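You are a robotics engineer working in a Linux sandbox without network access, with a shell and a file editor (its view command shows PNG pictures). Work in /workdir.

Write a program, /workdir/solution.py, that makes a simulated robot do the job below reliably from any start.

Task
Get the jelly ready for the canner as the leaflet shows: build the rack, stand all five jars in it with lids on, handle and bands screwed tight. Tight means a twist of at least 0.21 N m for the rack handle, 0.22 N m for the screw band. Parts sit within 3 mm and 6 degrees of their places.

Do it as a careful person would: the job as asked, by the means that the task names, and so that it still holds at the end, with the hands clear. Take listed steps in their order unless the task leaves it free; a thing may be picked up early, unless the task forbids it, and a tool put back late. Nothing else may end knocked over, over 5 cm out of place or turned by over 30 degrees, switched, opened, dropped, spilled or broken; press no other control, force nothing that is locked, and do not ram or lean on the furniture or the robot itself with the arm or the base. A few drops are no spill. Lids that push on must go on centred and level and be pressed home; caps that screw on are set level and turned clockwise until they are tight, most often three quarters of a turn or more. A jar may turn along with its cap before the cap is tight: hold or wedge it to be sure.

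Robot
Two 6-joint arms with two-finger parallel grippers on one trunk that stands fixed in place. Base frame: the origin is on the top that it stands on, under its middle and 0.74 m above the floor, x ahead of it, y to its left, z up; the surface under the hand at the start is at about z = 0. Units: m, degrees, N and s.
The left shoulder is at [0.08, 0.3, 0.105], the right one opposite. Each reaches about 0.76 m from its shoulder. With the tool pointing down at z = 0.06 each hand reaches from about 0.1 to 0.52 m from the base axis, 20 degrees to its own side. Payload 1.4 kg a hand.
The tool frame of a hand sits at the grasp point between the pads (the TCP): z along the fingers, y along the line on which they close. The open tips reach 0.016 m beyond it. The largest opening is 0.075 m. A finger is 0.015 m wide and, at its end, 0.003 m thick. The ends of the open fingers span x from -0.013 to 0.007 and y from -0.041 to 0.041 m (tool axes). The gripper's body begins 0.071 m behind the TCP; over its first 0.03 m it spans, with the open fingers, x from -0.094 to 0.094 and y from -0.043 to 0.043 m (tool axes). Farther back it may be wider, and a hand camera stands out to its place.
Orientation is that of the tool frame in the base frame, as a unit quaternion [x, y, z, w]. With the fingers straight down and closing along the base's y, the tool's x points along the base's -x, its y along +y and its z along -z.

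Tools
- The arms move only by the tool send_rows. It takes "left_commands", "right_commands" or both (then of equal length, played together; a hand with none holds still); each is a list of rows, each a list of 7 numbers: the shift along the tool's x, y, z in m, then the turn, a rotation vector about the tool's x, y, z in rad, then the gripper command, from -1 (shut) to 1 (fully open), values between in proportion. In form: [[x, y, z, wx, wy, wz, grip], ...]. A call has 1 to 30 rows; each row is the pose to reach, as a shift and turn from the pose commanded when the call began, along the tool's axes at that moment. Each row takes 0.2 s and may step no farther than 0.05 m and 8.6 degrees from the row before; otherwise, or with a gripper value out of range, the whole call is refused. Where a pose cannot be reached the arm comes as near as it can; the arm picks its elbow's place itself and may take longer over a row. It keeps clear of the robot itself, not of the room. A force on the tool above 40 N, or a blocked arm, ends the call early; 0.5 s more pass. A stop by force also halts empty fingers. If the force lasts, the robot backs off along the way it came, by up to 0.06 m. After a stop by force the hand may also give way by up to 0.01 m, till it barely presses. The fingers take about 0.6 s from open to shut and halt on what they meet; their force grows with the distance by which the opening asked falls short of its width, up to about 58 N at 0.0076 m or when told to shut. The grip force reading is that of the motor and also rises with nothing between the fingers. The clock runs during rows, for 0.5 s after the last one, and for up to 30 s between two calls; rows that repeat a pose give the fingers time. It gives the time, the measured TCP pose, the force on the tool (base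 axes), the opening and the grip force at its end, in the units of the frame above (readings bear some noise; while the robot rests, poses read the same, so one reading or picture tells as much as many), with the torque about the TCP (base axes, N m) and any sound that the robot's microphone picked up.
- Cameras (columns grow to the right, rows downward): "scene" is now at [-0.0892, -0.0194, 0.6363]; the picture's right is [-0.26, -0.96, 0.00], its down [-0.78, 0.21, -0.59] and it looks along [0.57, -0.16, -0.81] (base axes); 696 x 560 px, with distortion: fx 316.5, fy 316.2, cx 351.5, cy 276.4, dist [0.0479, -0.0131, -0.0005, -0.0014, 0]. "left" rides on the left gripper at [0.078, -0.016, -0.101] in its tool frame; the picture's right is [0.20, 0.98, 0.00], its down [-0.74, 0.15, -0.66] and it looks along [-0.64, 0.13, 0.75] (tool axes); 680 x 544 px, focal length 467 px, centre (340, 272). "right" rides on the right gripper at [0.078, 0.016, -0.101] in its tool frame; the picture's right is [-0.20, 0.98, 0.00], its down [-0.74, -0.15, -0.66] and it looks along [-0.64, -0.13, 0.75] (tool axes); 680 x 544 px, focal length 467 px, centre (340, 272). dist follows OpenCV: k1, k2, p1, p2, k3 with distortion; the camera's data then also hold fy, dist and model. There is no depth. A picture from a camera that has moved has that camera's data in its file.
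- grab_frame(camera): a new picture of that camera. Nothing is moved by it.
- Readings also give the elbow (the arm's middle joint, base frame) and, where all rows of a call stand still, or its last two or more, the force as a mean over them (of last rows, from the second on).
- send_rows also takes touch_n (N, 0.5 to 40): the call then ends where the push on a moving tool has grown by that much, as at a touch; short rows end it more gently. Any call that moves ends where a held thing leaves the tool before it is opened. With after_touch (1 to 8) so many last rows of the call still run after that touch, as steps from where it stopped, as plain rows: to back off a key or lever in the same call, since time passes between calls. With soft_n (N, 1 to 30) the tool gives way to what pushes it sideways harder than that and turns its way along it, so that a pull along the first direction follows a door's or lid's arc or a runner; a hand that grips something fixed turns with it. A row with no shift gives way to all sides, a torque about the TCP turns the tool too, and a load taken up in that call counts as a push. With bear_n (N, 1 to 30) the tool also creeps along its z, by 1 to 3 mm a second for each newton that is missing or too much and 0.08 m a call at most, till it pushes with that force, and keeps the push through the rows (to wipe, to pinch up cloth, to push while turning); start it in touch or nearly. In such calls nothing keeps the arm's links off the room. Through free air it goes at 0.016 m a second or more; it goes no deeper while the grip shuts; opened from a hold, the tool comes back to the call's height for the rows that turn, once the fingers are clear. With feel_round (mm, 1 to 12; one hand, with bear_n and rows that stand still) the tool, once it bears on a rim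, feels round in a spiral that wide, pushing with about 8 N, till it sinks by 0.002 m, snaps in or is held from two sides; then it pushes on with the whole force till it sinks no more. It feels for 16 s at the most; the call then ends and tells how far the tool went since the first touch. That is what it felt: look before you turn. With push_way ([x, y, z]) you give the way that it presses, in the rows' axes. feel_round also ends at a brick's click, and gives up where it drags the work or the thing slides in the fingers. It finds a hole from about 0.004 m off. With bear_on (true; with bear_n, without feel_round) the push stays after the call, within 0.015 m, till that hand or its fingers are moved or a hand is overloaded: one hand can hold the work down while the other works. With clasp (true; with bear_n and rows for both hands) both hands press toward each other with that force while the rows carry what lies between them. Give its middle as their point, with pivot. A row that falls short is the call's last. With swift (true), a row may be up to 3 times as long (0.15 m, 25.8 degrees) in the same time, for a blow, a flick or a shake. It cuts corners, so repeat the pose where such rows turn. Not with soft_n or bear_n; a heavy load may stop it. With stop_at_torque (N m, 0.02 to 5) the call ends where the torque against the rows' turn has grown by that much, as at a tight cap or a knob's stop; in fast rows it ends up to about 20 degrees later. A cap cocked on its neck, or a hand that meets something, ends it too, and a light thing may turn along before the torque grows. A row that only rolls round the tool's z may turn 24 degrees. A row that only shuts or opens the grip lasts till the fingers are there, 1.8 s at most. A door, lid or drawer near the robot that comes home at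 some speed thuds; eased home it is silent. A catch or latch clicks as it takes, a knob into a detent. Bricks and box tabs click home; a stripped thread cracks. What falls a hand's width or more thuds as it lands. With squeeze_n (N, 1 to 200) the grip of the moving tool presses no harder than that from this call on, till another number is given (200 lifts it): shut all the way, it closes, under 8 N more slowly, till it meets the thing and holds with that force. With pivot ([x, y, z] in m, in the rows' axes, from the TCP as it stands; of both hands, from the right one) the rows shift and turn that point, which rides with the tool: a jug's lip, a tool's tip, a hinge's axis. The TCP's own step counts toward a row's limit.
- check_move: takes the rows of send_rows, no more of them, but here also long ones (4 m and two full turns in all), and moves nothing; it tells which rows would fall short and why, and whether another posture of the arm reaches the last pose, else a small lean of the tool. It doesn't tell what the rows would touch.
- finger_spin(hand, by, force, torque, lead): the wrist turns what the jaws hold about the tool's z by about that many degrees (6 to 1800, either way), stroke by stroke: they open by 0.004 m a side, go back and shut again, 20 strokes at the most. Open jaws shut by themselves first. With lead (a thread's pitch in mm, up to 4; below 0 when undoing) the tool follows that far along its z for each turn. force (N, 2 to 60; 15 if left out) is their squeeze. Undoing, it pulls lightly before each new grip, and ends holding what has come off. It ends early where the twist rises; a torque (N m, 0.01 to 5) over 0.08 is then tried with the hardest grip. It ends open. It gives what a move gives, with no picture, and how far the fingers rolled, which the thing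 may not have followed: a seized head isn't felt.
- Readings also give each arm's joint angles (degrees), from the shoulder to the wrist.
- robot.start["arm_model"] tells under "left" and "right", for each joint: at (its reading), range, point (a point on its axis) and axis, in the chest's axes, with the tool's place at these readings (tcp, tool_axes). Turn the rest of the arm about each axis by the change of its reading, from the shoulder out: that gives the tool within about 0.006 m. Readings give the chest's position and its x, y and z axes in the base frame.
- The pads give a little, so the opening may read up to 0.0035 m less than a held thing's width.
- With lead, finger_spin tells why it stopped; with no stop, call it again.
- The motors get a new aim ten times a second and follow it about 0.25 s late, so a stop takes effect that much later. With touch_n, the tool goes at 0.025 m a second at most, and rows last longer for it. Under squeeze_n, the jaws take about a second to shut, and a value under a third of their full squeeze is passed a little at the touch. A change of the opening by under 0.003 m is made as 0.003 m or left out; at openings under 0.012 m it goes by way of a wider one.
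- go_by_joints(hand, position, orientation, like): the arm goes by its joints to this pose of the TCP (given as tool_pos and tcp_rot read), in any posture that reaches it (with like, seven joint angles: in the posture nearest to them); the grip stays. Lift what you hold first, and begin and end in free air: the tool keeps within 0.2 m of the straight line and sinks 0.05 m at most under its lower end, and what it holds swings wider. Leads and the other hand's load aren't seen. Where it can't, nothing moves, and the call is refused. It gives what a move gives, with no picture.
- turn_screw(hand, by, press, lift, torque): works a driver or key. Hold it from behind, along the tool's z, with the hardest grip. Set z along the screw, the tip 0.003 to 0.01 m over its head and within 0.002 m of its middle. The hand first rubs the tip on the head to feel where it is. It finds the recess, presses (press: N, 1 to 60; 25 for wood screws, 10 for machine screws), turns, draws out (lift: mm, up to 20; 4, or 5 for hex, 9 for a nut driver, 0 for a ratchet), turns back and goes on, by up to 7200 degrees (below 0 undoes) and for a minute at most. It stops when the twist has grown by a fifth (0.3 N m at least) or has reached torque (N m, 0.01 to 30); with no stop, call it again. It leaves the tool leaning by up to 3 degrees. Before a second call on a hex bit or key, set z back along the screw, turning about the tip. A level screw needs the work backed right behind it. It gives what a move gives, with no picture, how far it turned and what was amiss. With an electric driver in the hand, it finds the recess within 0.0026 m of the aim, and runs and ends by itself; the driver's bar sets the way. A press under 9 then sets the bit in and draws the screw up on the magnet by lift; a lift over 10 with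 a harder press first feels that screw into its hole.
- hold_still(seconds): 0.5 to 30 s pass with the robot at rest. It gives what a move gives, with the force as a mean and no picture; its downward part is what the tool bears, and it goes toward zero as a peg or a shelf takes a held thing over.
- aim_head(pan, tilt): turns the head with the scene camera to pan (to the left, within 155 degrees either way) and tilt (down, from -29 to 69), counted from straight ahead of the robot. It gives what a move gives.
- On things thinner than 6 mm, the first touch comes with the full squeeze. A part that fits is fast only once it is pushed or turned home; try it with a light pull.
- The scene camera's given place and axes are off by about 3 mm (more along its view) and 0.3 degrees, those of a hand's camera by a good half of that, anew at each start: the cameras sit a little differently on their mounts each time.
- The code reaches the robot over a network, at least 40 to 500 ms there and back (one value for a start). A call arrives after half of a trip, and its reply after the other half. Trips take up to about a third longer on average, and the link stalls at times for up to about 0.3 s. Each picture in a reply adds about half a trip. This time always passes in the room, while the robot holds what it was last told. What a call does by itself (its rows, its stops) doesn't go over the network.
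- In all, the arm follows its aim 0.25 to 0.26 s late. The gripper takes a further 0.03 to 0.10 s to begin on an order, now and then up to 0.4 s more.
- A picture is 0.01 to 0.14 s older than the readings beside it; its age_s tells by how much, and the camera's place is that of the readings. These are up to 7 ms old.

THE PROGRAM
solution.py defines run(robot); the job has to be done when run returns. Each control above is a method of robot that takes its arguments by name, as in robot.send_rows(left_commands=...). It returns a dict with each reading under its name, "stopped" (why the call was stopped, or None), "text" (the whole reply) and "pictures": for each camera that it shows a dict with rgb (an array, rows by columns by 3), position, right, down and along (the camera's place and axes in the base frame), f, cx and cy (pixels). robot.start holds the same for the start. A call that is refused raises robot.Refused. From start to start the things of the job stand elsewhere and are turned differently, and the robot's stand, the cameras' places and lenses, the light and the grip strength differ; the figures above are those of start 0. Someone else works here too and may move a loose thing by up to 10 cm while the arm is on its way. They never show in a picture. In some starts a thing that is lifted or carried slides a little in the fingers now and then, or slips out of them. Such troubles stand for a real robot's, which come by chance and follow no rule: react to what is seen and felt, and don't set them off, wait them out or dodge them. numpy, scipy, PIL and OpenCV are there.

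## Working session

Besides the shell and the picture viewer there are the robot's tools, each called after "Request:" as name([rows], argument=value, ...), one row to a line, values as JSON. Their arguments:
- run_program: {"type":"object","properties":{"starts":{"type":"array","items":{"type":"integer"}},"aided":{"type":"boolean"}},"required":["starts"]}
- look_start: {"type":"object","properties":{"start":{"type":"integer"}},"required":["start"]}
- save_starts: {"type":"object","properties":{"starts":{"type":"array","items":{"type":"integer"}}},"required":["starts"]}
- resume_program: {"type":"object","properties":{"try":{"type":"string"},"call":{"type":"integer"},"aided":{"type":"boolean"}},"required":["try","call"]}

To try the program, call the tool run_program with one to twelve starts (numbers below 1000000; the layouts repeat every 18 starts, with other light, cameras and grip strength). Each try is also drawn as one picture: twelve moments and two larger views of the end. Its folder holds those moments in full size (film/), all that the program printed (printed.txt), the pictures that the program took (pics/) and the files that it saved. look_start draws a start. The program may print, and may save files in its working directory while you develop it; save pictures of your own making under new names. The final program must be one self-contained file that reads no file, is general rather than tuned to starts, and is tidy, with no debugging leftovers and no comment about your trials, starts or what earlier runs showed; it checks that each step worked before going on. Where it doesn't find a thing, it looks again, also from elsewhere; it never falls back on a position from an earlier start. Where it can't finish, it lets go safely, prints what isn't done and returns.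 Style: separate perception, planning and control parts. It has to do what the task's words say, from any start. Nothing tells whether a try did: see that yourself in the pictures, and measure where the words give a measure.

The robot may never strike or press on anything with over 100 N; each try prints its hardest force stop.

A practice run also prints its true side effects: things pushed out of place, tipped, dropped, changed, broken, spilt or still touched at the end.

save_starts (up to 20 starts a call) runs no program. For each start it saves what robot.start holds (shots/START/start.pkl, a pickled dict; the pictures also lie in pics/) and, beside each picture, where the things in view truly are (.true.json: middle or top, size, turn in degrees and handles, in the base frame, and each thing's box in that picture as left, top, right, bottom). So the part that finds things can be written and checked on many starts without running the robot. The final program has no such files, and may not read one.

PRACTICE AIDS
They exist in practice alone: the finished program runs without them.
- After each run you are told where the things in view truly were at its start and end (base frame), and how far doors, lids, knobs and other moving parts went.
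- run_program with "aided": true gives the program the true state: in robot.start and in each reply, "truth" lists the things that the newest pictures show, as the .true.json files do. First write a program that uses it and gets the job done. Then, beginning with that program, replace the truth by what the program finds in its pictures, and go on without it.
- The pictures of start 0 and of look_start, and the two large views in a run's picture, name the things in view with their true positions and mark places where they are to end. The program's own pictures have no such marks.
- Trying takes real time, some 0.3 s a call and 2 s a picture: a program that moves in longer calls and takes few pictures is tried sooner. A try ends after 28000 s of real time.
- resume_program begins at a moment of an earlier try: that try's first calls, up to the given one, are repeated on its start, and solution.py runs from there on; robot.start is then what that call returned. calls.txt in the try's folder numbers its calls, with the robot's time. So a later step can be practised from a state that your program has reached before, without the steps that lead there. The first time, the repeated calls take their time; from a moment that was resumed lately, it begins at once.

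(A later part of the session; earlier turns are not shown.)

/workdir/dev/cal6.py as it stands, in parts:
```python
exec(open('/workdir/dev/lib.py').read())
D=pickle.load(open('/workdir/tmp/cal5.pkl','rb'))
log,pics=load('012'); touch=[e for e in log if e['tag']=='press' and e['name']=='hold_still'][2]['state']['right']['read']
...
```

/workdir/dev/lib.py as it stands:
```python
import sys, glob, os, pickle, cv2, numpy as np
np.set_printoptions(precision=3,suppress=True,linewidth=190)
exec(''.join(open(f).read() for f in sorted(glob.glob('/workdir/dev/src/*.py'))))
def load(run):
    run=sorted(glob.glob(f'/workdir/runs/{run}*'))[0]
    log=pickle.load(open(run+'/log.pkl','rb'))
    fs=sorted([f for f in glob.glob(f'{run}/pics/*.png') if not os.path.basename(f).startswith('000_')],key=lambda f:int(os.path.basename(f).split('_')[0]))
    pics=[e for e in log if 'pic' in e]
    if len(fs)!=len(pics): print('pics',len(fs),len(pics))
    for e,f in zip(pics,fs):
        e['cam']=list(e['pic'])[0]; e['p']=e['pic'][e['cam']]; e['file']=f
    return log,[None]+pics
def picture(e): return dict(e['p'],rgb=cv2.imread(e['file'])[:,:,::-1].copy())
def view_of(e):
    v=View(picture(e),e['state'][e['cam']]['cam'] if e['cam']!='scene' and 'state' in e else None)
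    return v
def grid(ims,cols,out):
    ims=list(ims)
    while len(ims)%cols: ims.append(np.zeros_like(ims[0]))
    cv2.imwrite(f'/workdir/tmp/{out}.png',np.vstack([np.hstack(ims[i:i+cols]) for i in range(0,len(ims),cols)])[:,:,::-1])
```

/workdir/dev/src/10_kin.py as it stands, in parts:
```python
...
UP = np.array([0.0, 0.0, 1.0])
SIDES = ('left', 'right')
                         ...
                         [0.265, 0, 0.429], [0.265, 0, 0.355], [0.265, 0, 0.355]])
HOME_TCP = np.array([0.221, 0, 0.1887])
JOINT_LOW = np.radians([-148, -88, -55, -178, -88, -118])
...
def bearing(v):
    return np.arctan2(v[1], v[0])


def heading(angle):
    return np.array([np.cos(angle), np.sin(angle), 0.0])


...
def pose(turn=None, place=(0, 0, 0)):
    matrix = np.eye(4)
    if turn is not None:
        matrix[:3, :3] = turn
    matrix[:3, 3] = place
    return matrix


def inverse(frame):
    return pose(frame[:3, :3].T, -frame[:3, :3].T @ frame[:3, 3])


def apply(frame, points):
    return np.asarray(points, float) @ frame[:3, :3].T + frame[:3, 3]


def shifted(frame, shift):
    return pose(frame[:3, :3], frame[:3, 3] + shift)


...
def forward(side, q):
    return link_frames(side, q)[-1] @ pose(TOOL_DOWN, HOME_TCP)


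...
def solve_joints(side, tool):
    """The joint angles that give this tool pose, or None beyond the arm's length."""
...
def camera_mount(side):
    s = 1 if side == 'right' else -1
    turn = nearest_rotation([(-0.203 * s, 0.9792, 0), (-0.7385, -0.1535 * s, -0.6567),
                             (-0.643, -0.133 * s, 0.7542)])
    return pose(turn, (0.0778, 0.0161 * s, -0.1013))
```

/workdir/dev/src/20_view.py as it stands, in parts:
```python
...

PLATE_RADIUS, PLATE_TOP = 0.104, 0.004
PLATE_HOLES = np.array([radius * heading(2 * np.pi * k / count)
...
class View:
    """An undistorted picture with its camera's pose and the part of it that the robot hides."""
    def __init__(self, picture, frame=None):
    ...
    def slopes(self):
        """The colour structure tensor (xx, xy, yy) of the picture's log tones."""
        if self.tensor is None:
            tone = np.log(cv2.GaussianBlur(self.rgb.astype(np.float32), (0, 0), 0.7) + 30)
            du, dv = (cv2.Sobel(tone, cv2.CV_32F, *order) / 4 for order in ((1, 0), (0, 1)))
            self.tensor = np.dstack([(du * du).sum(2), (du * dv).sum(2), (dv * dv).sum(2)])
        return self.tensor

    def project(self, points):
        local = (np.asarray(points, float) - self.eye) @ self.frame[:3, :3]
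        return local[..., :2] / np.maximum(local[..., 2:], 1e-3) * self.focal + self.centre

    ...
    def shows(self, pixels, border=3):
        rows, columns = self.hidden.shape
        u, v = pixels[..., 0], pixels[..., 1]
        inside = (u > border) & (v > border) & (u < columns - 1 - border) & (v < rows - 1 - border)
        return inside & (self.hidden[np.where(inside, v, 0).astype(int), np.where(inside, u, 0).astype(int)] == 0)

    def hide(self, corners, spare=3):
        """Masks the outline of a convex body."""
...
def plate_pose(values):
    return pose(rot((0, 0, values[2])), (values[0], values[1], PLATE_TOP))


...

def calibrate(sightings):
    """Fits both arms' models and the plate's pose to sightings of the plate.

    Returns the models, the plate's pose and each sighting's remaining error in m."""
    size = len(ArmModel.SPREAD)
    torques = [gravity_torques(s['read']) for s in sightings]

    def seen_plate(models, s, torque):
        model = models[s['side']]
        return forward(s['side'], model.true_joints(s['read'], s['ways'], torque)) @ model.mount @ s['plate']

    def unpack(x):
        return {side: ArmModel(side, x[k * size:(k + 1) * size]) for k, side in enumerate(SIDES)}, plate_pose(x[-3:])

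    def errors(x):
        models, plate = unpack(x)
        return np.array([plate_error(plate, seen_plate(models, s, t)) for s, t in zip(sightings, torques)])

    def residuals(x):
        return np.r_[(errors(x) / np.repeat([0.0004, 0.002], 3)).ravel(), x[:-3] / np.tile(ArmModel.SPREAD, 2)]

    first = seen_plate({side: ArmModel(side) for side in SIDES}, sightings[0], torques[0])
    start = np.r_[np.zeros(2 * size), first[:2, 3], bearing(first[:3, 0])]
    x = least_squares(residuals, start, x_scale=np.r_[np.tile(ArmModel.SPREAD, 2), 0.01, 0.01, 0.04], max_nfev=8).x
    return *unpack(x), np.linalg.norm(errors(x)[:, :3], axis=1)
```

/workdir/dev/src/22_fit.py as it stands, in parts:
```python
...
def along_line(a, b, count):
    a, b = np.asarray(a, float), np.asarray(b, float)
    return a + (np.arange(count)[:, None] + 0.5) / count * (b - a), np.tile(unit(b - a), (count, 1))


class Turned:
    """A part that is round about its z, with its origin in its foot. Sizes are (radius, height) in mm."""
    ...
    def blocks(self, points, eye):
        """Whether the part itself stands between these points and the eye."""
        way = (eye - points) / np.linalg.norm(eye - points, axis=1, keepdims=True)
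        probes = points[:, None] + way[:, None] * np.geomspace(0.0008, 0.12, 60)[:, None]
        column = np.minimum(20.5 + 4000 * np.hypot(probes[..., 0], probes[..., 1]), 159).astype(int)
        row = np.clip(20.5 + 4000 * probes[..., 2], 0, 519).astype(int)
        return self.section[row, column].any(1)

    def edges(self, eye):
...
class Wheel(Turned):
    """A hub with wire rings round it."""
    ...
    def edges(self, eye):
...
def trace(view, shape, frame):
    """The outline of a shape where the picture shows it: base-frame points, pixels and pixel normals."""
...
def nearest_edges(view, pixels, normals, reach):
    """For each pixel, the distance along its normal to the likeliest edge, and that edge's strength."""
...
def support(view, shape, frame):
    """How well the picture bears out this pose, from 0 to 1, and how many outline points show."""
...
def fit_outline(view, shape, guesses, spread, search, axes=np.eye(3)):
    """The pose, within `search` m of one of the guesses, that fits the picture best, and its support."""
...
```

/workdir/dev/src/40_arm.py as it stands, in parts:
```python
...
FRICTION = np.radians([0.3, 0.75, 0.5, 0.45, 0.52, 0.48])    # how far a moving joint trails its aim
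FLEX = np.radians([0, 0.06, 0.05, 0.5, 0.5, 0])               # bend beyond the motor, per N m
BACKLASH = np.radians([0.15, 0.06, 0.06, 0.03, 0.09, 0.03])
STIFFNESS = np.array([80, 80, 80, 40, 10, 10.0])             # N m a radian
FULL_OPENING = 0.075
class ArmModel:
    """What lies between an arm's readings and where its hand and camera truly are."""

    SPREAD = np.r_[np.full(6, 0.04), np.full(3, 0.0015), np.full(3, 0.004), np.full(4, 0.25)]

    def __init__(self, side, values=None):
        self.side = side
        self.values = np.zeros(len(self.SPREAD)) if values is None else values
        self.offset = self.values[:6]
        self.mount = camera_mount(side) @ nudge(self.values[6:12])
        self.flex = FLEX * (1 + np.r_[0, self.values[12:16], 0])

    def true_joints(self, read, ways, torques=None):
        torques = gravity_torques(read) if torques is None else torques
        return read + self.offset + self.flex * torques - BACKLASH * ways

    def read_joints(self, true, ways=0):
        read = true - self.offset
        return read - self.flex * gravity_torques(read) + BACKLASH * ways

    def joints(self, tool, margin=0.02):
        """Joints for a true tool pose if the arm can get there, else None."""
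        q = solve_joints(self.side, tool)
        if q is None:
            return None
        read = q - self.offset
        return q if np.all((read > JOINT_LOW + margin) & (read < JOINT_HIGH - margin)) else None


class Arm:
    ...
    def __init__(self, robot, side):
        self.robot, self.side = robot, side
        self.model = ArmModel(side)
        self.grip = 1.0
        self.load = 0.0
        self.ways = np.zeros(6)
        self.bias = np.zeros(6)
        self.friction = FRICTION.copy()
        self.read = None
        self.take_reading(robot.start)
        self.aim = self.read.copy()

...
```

```bash
cd /workdir/dev; sed -i 's/^PLATE_RADIUS, PLATE_TOP = 0.104, 0.004/PLATE_RADIUS, PLATE_TOP = 0.104, 0.006/' src/20_view.py
python - <<'E'
s=open('src/40_arm.py').read()
s=s.replace("FLEX = np.radians([0, 0.06, 0.05, 0.5, 0.5, 0]) ","FLEX = np.radians([0, 0.03, 0.02, 0.45, 0.4, 0])").replace("[0.15, 0.06, 0.06, 0.03, 0.09, 0.03]","[0.18, 0.06, 0.04, 0.03, 0.1, 0.04]")
s=s.replace("np.full(4, 0.25)]","(0.6, 1.5, 0.3, 0.6)]").replace("np.full(3, 0.0015), np.full(3, 0.004)","np.full(3, 0.0004), np.full(3, 0.003)")
s=s.replace('''    def __init__(self, side, values=None):
        self.side = side''','''    def __init__(self, side, mount, values=None):
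        self.side = side''').replace("self.mount = camera_mount(side) @ nudge","self.mount = mount @ nudge").replace("self.model = ArmModel(side)","self.model = ArmModel(side, camera_mount(side))")
open('src/40_arm.py','w').write(s)
s=open('src/20_view.py').read()
s=s.replace("def calibrate(sightings):","def calibrate(sightings, mounts):").replace("ArmModel(side, x[k * size:(k + 1) * size]) for k, side in enumerate(SIDES)}, plate_pose(x[-3:])","ArmModel(side, mounts[side], x[k * size:(k + 1) * size]) for k, side in enumerate(SIDES)}, plate_pose(x[-3:])").replace("{side: ArmModel(side) for side in SIDES}","{side: ArmModel(side, mounts[side]) for side in SIDES}")
open('src/20_view.py','w').write(s)
E
cat > geo.py <<'E'
exec(open('/workdir/dev/lib.py').read())
D=pickle.load(open('/workdir/tmp/cal5.pkl','rb')); S,fing,mid=D['012']
models,plate,err=calibrate(S,fing); print(err*1e3,plate[:2,3])
log,pics=load('012')
def V(n):
    e=pics[n]; s=e['cam']; v=View(picture(e)); read=solve_joints(s,v.told@inverse(camera_mount(s)))
    v.frame=forward(s,models[s].true_joints(read,np.tanh((e['state'][s]['aim']-read)/.002)))@models[s].mount
    return v
def draw(v,shape,F,size=400,half=None,gam=.8):
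    P,px,N=trace(v,shape,F); c=(px.max(0)+px.min(0))/2; h=half or (px.max(0)-px.min(0)).max()*.6; s=size/2/h
    A=np.array([[-s,0,s*(c[0]+h)],[0,-s,s*(c[1]+h)]]); im=cv2.warpAffine((255*(v.rgb/255.)**gam).astype(np.uint8),A,(size,size),flags=cv2.INTER_CUBIC)
    for p in px: cv2.circle(im,tuple((A@np.r_[p,1]).round().astype(int)),1,(0,255,255),-1)
    return im
def measure(make,x0,ns,guess,names,sig=1.0,search=.006,out='c1',yaw=False):
    x=np.array(x0,float); vs=[V(n) for n in ns]; sp=np.r_[.004,.004,.001,.003,.003,.05 if yaw else 1e-4]
    Fs=[fit_outline(v,make(x),[guess],sp,search)[0] for v in vs]
    for it in range(8):
        A=[];B=[];n=len(x)
        for k,(v,F) in enumerate(zip(vs,Fs)):
            eye=apply(inverse(F),v.eye); sh=make(x); P,T=map(np.vstack,zip(*sh.edges(eye))); px=v.project(apply(F,P)); way=v.project(apply(F,P+1e-4*T))-px; N=way[:,::-1]*(1,-1)/np.linalg.norm(way,axis=1,keepdims=True)
            ok=v.shows(px)&~sh.blocks(P,eye); d,s=nearest_edges(v,px,N,4 if it<3 else 2); w=np.sqrt(s*ok/(1+(d/1.2)**2))
            J=np.zeros((len(P),n+3*len(vs)))
            for j in range(n):
                for h in (.01,-.01):
                    y=x.copy(); y[j]+=h; Q=np.vstack([p for p,t in make(y).edges(eye)])
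                    if len(Q)==len(P): J[:,j]=np.sum((v.project(apply(F,Q))-px)*N,1)/h; break
            for j in range(3): J[:,n+3*k+j]=np.sum((v.project(apply(F,P)+np.eye(3)[j]*1e-5)-px)*N,1)*100
            A.append(J*w[:,None]); B.append(d*w)
        Pr=np.zeros((n+3*len(vs),)*2); b=np.zeros(len(Pr)); Pr[:n,:n]=np.diag(1/(np.ones(n)*sig)); b[:n]=(np.array(x0)-x)/sig
        m=np.mean([F[:3,3] for F in Fs],0); m[2]=guess[2,3]
        for k,F in enumerate(Fs): Pr[n+3*k:n+3*k+3,n+3*k:n+3*k+3]=np.eye(3)/.7; b[n+3*k:n+3*k+3]=(m-F[:3,3])*1e3/.7
        st=np.linalg.lstsq(np.vstack(A+[Pr]),np.concatenate(B+[b]),rcond=None)[0]; x+=st[:n]; Fs=[shifted(F,st[n+3*k:n+3*k+3]/1e3) for k,F in enumerate(Fs)]
    print(dict(zip(names.split(),x.round(2).tolist()))); print((np.array([F[:3,3] for F in Fs])*1e3).round(1).tolist(),[round(support(v,make(x),F)[0],2) for v,F in zip(vs,Fs)])
    return [draw(v,make(x),F) for v,F in zip(vs,Fs)]
if __name__=='__main__':
    ims=[]
    def spacer(x):
        R,rt,ri,rb,H,c=x
        return Turned([(rb,0),(R,0),(R,H-c),(rt,H),(ri,H),(rb,H-c)],[(rt,H),(ri,H),(rb,H-c),(R,H-c),(R,.6)],[[(R,1),(R,H-c)]])
    ims+=measure(spacer,[10,9.3,5,4.3,26,.7],[20,21,22,19],pose(place=(.497,.069,0)),'R rt ri rb H c',[.05,1,1,1,.1,.3])
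    def lid(x):
        R,H,rd=x
        return Turned([(0,0),(R,0),(R,H),(0,H)],[(R,H),(rd,H)])
    ims+=measure(lid,[22,1.5,7.5],[30,31,32,33],pose(place=(.325,.278,.017)),'R H rd',[.02,2,1])
    def jar(x):
        rj,zj,rb,zs,z0,ro,ri,H,zn,R=x
        return Turned([(0,z0),(rb,z0),(rb,zs),(rj,zn),(rj,zj),(0,zj)],[(rj,zj),(rb,z0),(ro,H),(ri,H),(rb,zs),(R,.5)],[[(rb,z0),(rb,zs)],[(R,1),(R,zs)],[(rb,zs),(rj,zn)]])
    ims+=measure(jar,[17.5,53,23.5,38,3,21,18,62,45,26],[25,26,27,28],pose(place=(.459,.302,.008)),'rj zj rb zs z0 ro ri H zn R',[1,2,1,2,1,1,1,.2,2,.1])
    def div(x):
        rc,rr,rw,zw,R,ri,H=x
        return Wheel(([(ri,0),(R,0),(R,H),(ri,H)],[(R-.6,H),(ri,H)],[[(R,3),(R,H-1)]]),[heading(k*.4*np.pi)*rc/1e3+zw/1e3*UP for k in range(5)],rr/1e3,rw/1e3)
    ims+=measure(div,[65,30,1.8,2,11,4.5,14],[46,47,48,49],pose(place=(.406,-.225,.008)),'rc rr rw zw R ri H',[2,2,1,1,1,1,.2],yaw=True)
    grid(ims,4,'c1')
E
python geo.py
```

```text
[0.363 1.678 0.559 0.873 1.581 0.985 0.745 1.49  0.41  1.871 0.57  0.634 0.31  0.114 0.777 0.321 0.349 0.322] [0.324 0.056]
{'R': 9.95, 'rt': 9.26, 'ri': 5.05, 'rb': 4.36, 'H': 25.92, 'c': 0.77}
[[494.8, 69.9, -0.5], [494.9, 70.3, -1.2], [494.8, 70.0, -0.2], [495.3, 71.3, 0.0]] [0.87, 0.82, 0.92, 0.85]
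{'R': 22.0, 'H': 1.07, 'rd': 8.04}
[[322.9, 280.7, 16.7], [323.5, 280.5, 17.0], [322.4, 279.4, 16.8], [323.7, 279.7, 17.4]] [0.92, 0.92, 0.91, 0.76]
{'rj': 17.48, 'zj': 53.41, 'rb': 23.22, 'zs': 39.97, 'z0': 3.01, 'ro': 20.6, 'ri': 17.64, 'H': 61.57, 'zn': 47.21, 'R': 25.85}
[[460.6, 298.1, 6.9], [455.7, 304.0, 7.3], [455.5, 303.0, 7.6], [456.7, 303.7, 6.7]] [0.51, 0.52, 0.5, 0.62]
{'rc': 65.23, 'rr': 29.51, 'rw': 1.38, 'zw': 2.14, 'R': 12.57, 'ri': 4.38, 'H': 13.99}
[[402.7, -226.4, 7.8], [402.9, -226.6, 7.4], [402.5, -226.8, 8.9], [402.7, -226.1, 7.9]] [0.52, 0.5, 0.55, 0.59]
```

View /workdir/tmp/c1.png

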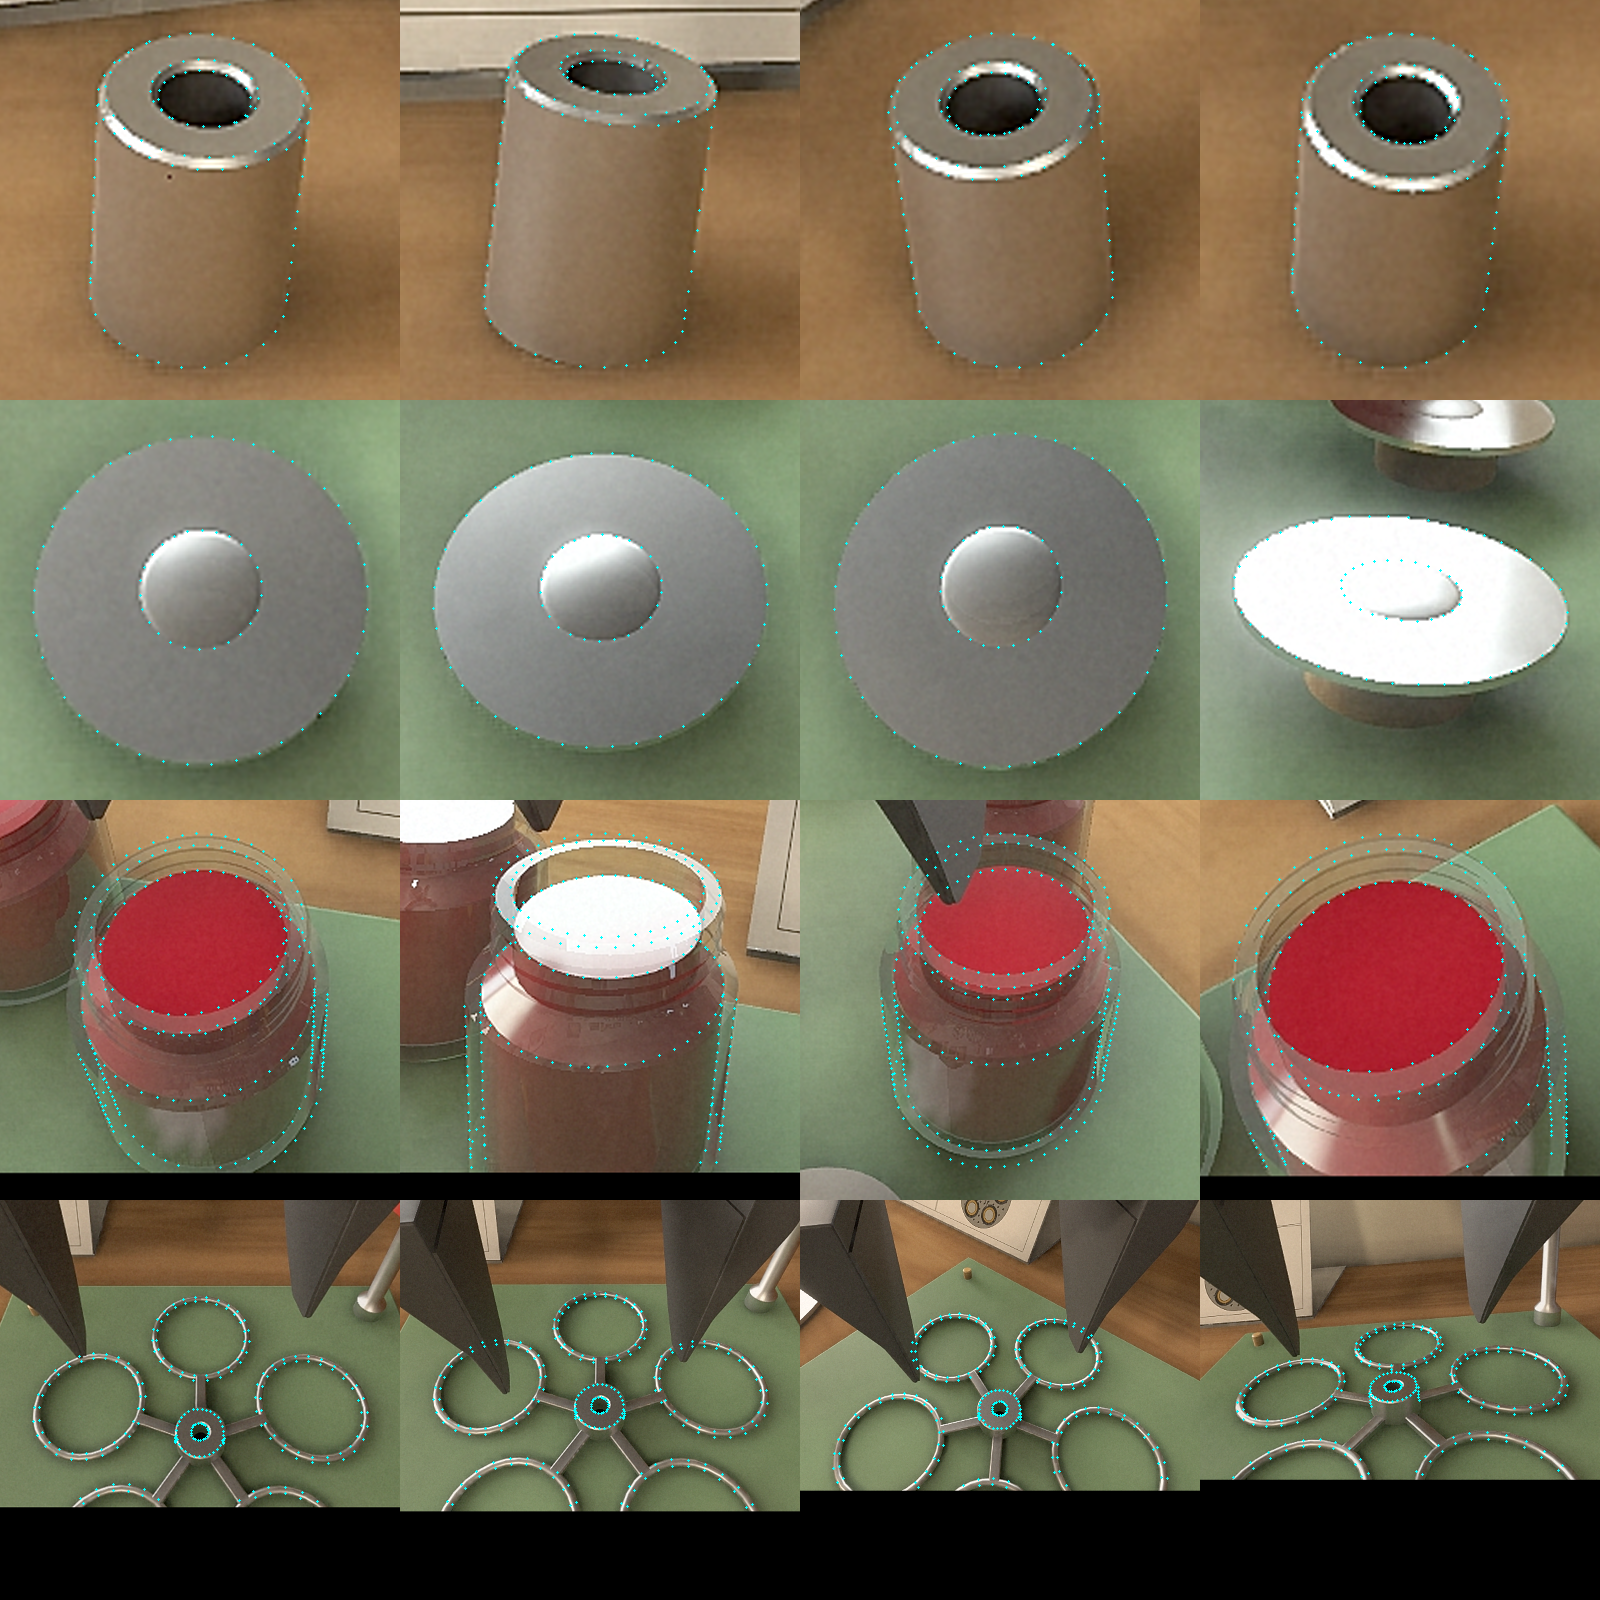

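```bash
cd /workdir/dev; cat > src/21_hand.py <<'E'
# The hand's build in tool axes, in mm. A finger's y counts outward from its pad.
FINGER_EDGE = np.array([(9.8, 30.7, -50.7), (6, 7.4, -12.1), (5.8, 2.6, 15.8), (5.3, 0, 15.4),
                        (-5.4, 0.1, 15.4), (-17.9, 0.1, 1.5), (-49.2, 2.2, -33.2)]) / 1000
FINGER_LEVELS = np.array([(16, -5.5, 5.8, 2.6), (1.5, -18, 6, 5.2), (-12, -30, 6.5, 7.8), (-33, -50, 8.5, 21),
                          (-51, -88, 10, 32), (-70, -92, 10, 33)]) / 1000    # z, least x, most x, thickness
PALM = np.array([(x, y, z) for x in (-94, 8) for y in (-43, 43) for z in (-62, -100)]) / 1000


def finger_slices(width):
    """For each finger, its cross sections from tip to root as four corners each."""
    return np.array([[[(x, sign * (width / 2 + y), z) for x, y in ((low, 0), (high, 0), (high, thick), (low, thick))]
                      for z, low, high, thick in FINGER_LEVELS] for sign in (-1, 1)])


def hide_hand(view, tool, width):
    for finger in finger_slices(width):
        for piece in zip(finger, finger[1:]):
            view.hide(apply(tool, np.vstack(piece)))
    view.hide(apply(tool, PALM * (1, 1.8, 1)))


class OpenFingers:
    """The outline of the open fingers as their own camera sees it."""

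    middle = np.zeros(3)

    @staticmethod
    def outline(eye):
        pieces = []
        for sign in (-1, 1):
            corners = (FINGER_EDGE + (0, FULL_OPENING / 2, 0)) * (1, sign, 1)
            pieces += [along_line(a, b, count) for a, b, count in zip(corners, corners[1:], (12, 14, 3, 6, 10, 12))]
        return tuple(map(np.vstack, zip(*pieces)))


def find_mount(side, pictures):
    """Where a hand's camera truly sits, from the open fingers in pictures with differing backgrounds."""
    mount = camera_mount(side)
    view = View(pictures[0], mount)
    view.tensor = np.median([View(picture).slopes() for picture in pictures], 0)
    guesses = [pose(place=mount[:3, 2] * depth) for depth in (-0.004, 0, 0.004)]
    fingers, fit = fit_outline(view, OpenFingers, guesses, np.full(6, 0.003), 0.005)
    return inverse(fingers) @ mount if fit > 0.55 else None


E
sed -i '/^FULL_OPENING/d' src/40_arm.py; sed -i 's/^HOME_TCP = /FULL_OPENING = 0.075\nHOME_TCP = /' src/10_kin.py
python - <<'E'
s=open('geo.py').read()
s=s.replace("    return v\ndef draw","    hide_hand(v,v.frame@inverse(models[s].mount),e['state'][s]['width'])\n    return v\ndef draw")
s=s[:s.index("if __name__")]+'''if __name__=='__main__':
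    ims=[]
    def jar(x):
        rj,zj,rb,zs,z0,ro,ri,H,zn,R,zg=x
        return Turned([(0,z0),(rb,z0),(rb,zs),(rj,zn),(rj,zj),(0,zj)],[(rj,zj),(rb,z0),(ro,H),(ri,H),(rb,zs),(R,zg)],[[(rb,z0),(rb,zs)],[(R,1),(R,zs)],[(rb,zs),(rj,zn)]])
    ims+=measure(jar,[17.5,54,23.5,41,4,21,18,61,48,26,2],[26,27,28,29],pose(place=(.456,.3035,.007)),'rj zj rb zs z0 ro ri H zn R zg',[1,2,1,2,1,1,1,1,2,.1,2],search=.003)
    def div(x):
        rc,rr,rw,zw,R,ri,H=x
        return Wheel(([(ri,0),(R,0),(R,H),(ri,H)],[(R-.7,H),(ri,H)],[[(R,3),(R,H-1)]]),[heading(k*.4*np.pi)*rc/1e3+zw/1e3*UP for k in range(5)],rr/1e3,rw/1e3)
    ims+=measure(div,[66,29.5,1.8,1.8,12,4.5,14],[46,47,48,50],pose(place=(.402,-.226,.008)),'rc rr rw zw R ri H',[2,2,1,1,1,1,.2],yaw=True)
    def han(x):
        rs,zs,z1,r,zk,c,R,rt,H=x
        return Turned([(0,0),(rs,0),(rs,zs),(r,z1),(r,zk),(rt,zk),(R,zk+c),(R,H-c),(rt,H),(0,H)],[(rs,0),(R,zk+c),(R,H-c),(rt,H)],[[(rs,0),(rs,zs)],[(r,z1),(r,zk)],[(R,zk+c),(R,H-c)]])
    ims+=measure(han,[8,10,14,5,86,4,15.5,12,112],[51,52,53,54],pose(place=(.487,-.339,.008)),'rs zs z1 r zk c R rt H',[1,2,2,1,3,2,1,1,.3])
    grid(ims,4,'c1')
    v=V(47); im=v.rgb.copy(); im[v.hidden>0,2]=200; v=V(38); im2=v.rgb.copy(); im2[v.hidden>0,2]=200; grid([im,im2],2,'c2')
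'''
open('geo.py','w').write(s)
E
python geo.py
```

```text
[0.363 1.678 0.559 0.873 1.581 0.985 0.745 1.49  0.41  1.871 0.57  0.634 0.31  0.114 0.777 0.321 0.349 0.322] [0.324 0.056]
{'rj': 17.43, 'zj': 53.6, 'rb': 23.21, 'zs': 40.63, 'z0': 3.42, 'ro': 20.77, 'ri': 17.57, 'H': 60.61, 'zn': 47.72, 'R': 25.93, 'zg': 2.17}
[[456.1, 304.0, 6.8], [456.2, 304.2, 7.1], [456.8, 303.7, 6.8], [456.6, 305.2, 6.7]] [0.67, 0.64, 0.71, 0.73]
{'rc': 65.75, 'rr': 29.44, 'rw': 1.61, 'zw': 1.92, 'R': 12.94, 'ri': 4.67, 'H': 14.0}
[[402.9, -227.1, 8.4], [402.9, -226.7, 7.5], [402.9, -226.3, 8.1], [402.7, -227.2, 8.1]] [0.76, 0.52, 0.73, 0.79]
{'rs': 8.15, 'zs': 10.0, 'z1': 14.0, 'r': 4.92, 'zk': 86.33, 'c': 4.12, 'R': 15.76, 'rt': 11.05, 'H': 111.65}
[[490.0, -338.0, 8.5], [489.2, -338.4, 7.0], [489.6, -338.2, 7.2], [489.7, -338.2, 7.9]] [0.64, 0.62, 0.68, 0.67]
```

View /workdir/tmp/c1.png

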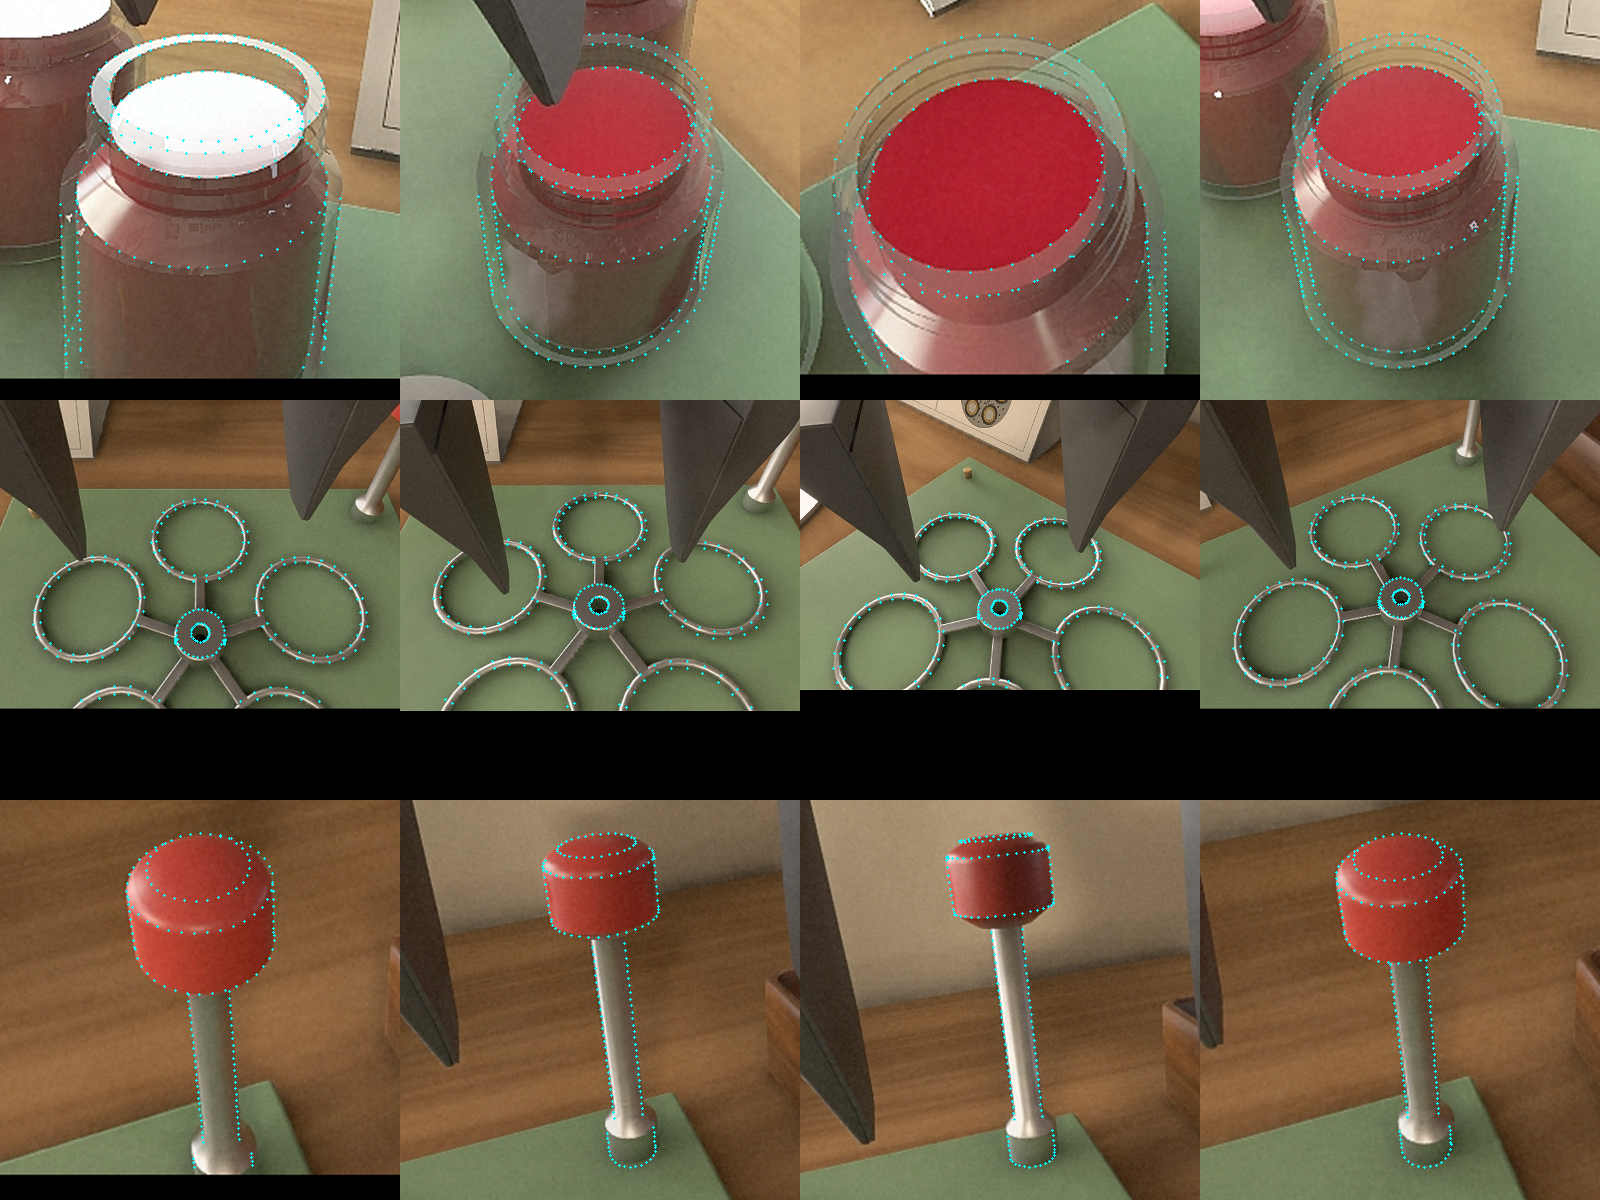

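```bash
cd /workdir; cat > dev/scenes.py <<'E'
def scene_views(st):
    run=('007' if st<9 else '008')+f'_start{st}'
    run=f'/workdir/runs/{run}'
    log=pickle.load(open(run+'/log.pkl','rb')); P=[e for e in log if 'pic' in e]
    fs=sorted([f for f in glob.glob(f'{run}/pics/*.png') if not os.path.basename(f).startswith('000_')],key=lambda f:int(os.path.basename(f).split('_')[0]))
    out={}
    for e,f in zip(P,fs):
        v=View(dict(e['pic']['scene'],rgb=cv2.imread(f)[:,:,::-1].copy())); v.e=e; out[e['tag']]=v
    return out
def ortho(v,z=.005,res=.002,x=(.72,-.05),y=(.8,-.75)):
    X,Y=np.meshgrid(np.arange(x[0],x[1],-res),np.arange(y[0],y[1],-res),indexing='ij')
    px=v.project(np.dstack([X,Y,X*0+z])); return cv2.remap(v.rgb,px.astype(np.float32),None,cv2.INTER_CUBIC)
E
cat > tmp/k.py <<'E'
exec(open('dev/lib.py').read()); exec(open('dev/scenes.py').read())
ims=[]
for st in (1,2,6,8,12,17):
    V=scene_views(st); im=ortho(V['park']); cv2.putText(im,str(st),(5,20),0,.7,(255,255,0),2); ims.append(im)
print(list(V), V['park'].eye, V['left'].eye)
grid(ims,2,'c1')
E
python tmp/k.py; cat dev/e4.py
```

```text
['up', 'park', 'left', 'right', 'right2'] [-0.092 -0.022  0.634] [-0.104  0.04   0.631]
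def run(robot):
    R = Rig(robot)
    try:
        q = {k: joints_of(k, robot.start[k + '_joint angles']) for k in BASES}
        up = np.radians([0, 10, -15, -15, 0, 0])
        for k in ('left', 'right'):
            R.goto(k, fk(k, up + [q[k][0], 0, 0, 0, 0, 0]))
        R.snap('scene', 'up')
        R.both({k: up + [sg * 2.0, 0, 0, 0, 0, 0] for k, sg in (('left', 1), ('right', -1))})
        R.snap('scene', 'park')
        R.call('aim_head', pan=35, tilt=58); R.snap('scene', 'left')
        R.call('aim_head', pan=-35, tilt=58); R.snap('scene', 'right')
        R.both({k: up + [sg * 1.1, 0, 0, 0, 0, 0] for k, sg in (('left', 1), ('right', -1))})
        R.snap('scene', 'right2')
    finally:
        R.save()
```

View /workdir/tmp/c1.png

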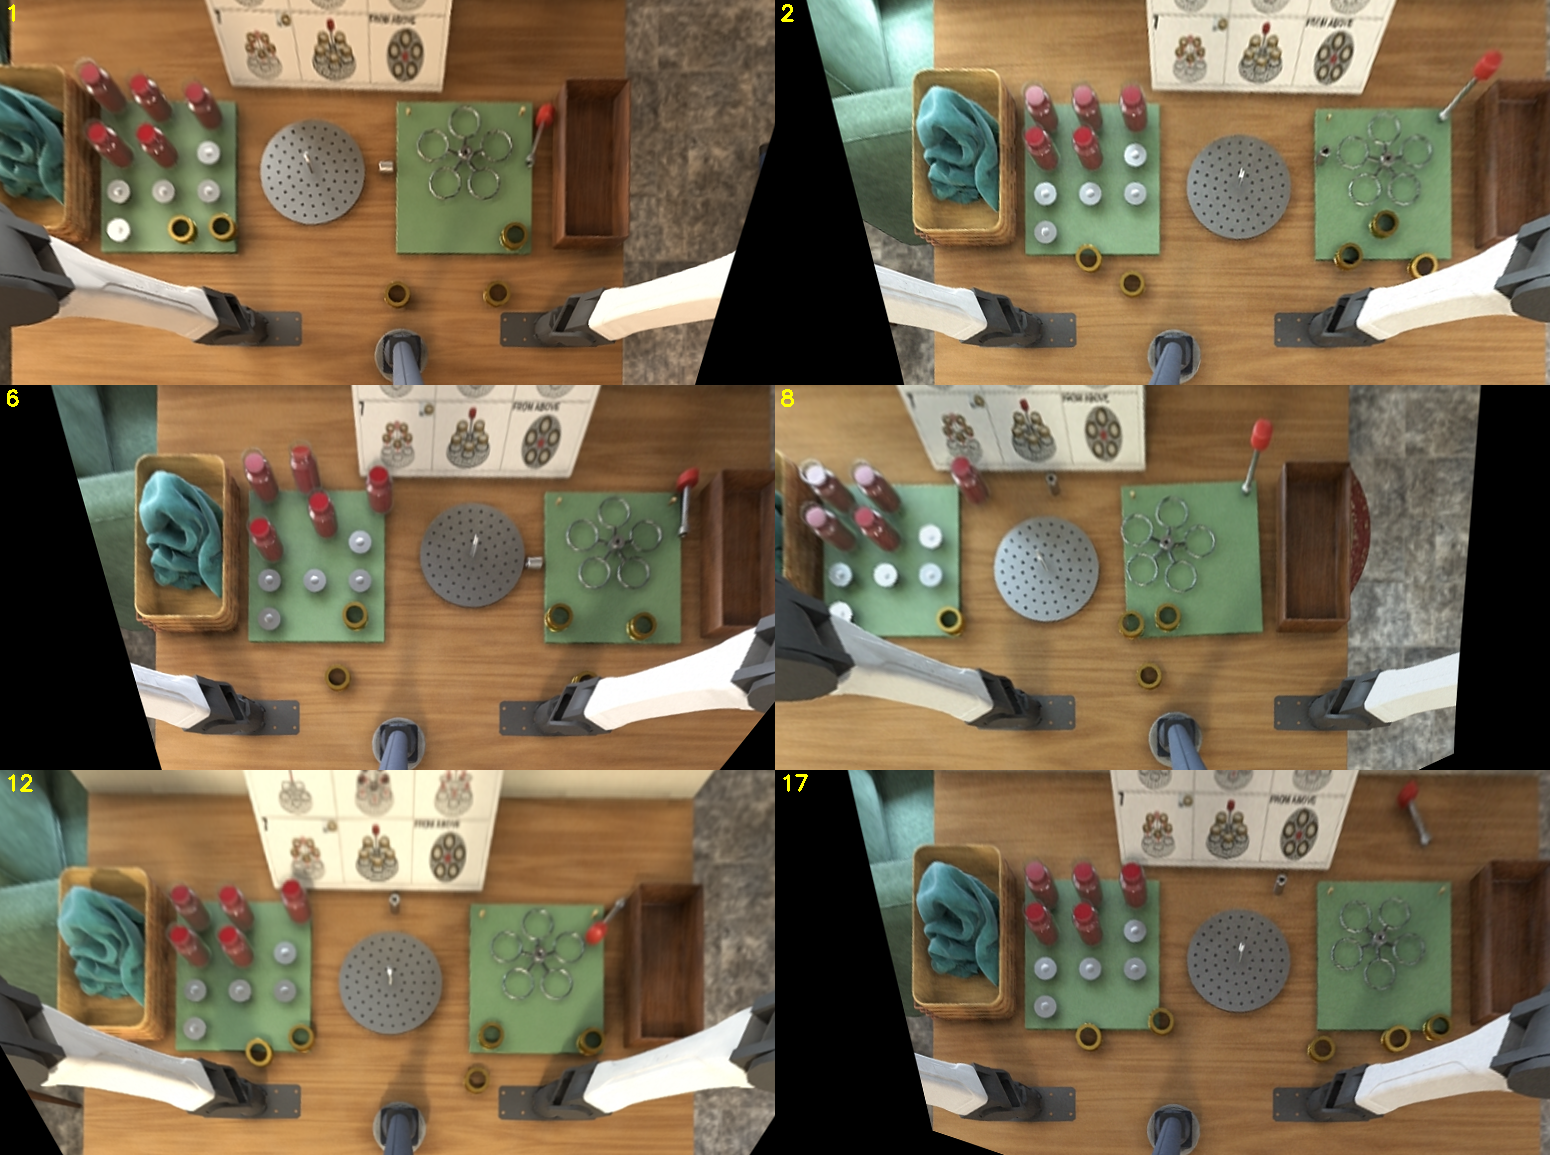

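```bash
cd /workdir; cat > tmp/k.py <<'E'
exec(open('dev/geo.py').read().split("if __name__")[0])
print('plate phase',np.degrees(bearing(plate[:3,0])),(np.degrees(bearing(plate[:3,0]))+107)%72)
ims=[]
for n,c,h in ((22,(260,365),75),(20,(400,330),110)):
    v=V(n); s=800/2/h; A=np.array([[-s,0,s*(c[0]+h)],[0,-s,s*(c[1]+h)]]); ims.append(cv2.warpAffine(v.rgb,A,(800,800),flags=cv2.INTER_CUBIC))
grid(ims,2,'c1')
E
python tmp/k.py; ls pics | head
```

```text
[0.363 1.678 0.559 0.873 1.581 0.985 0.745 1.49  0.41  1.871 0.57  0.634 0.31  0.114 0.777 0.321 0.349 0.322] [0.324 0.056]
plate phase -179.16158823450456 71.83841176549544
```

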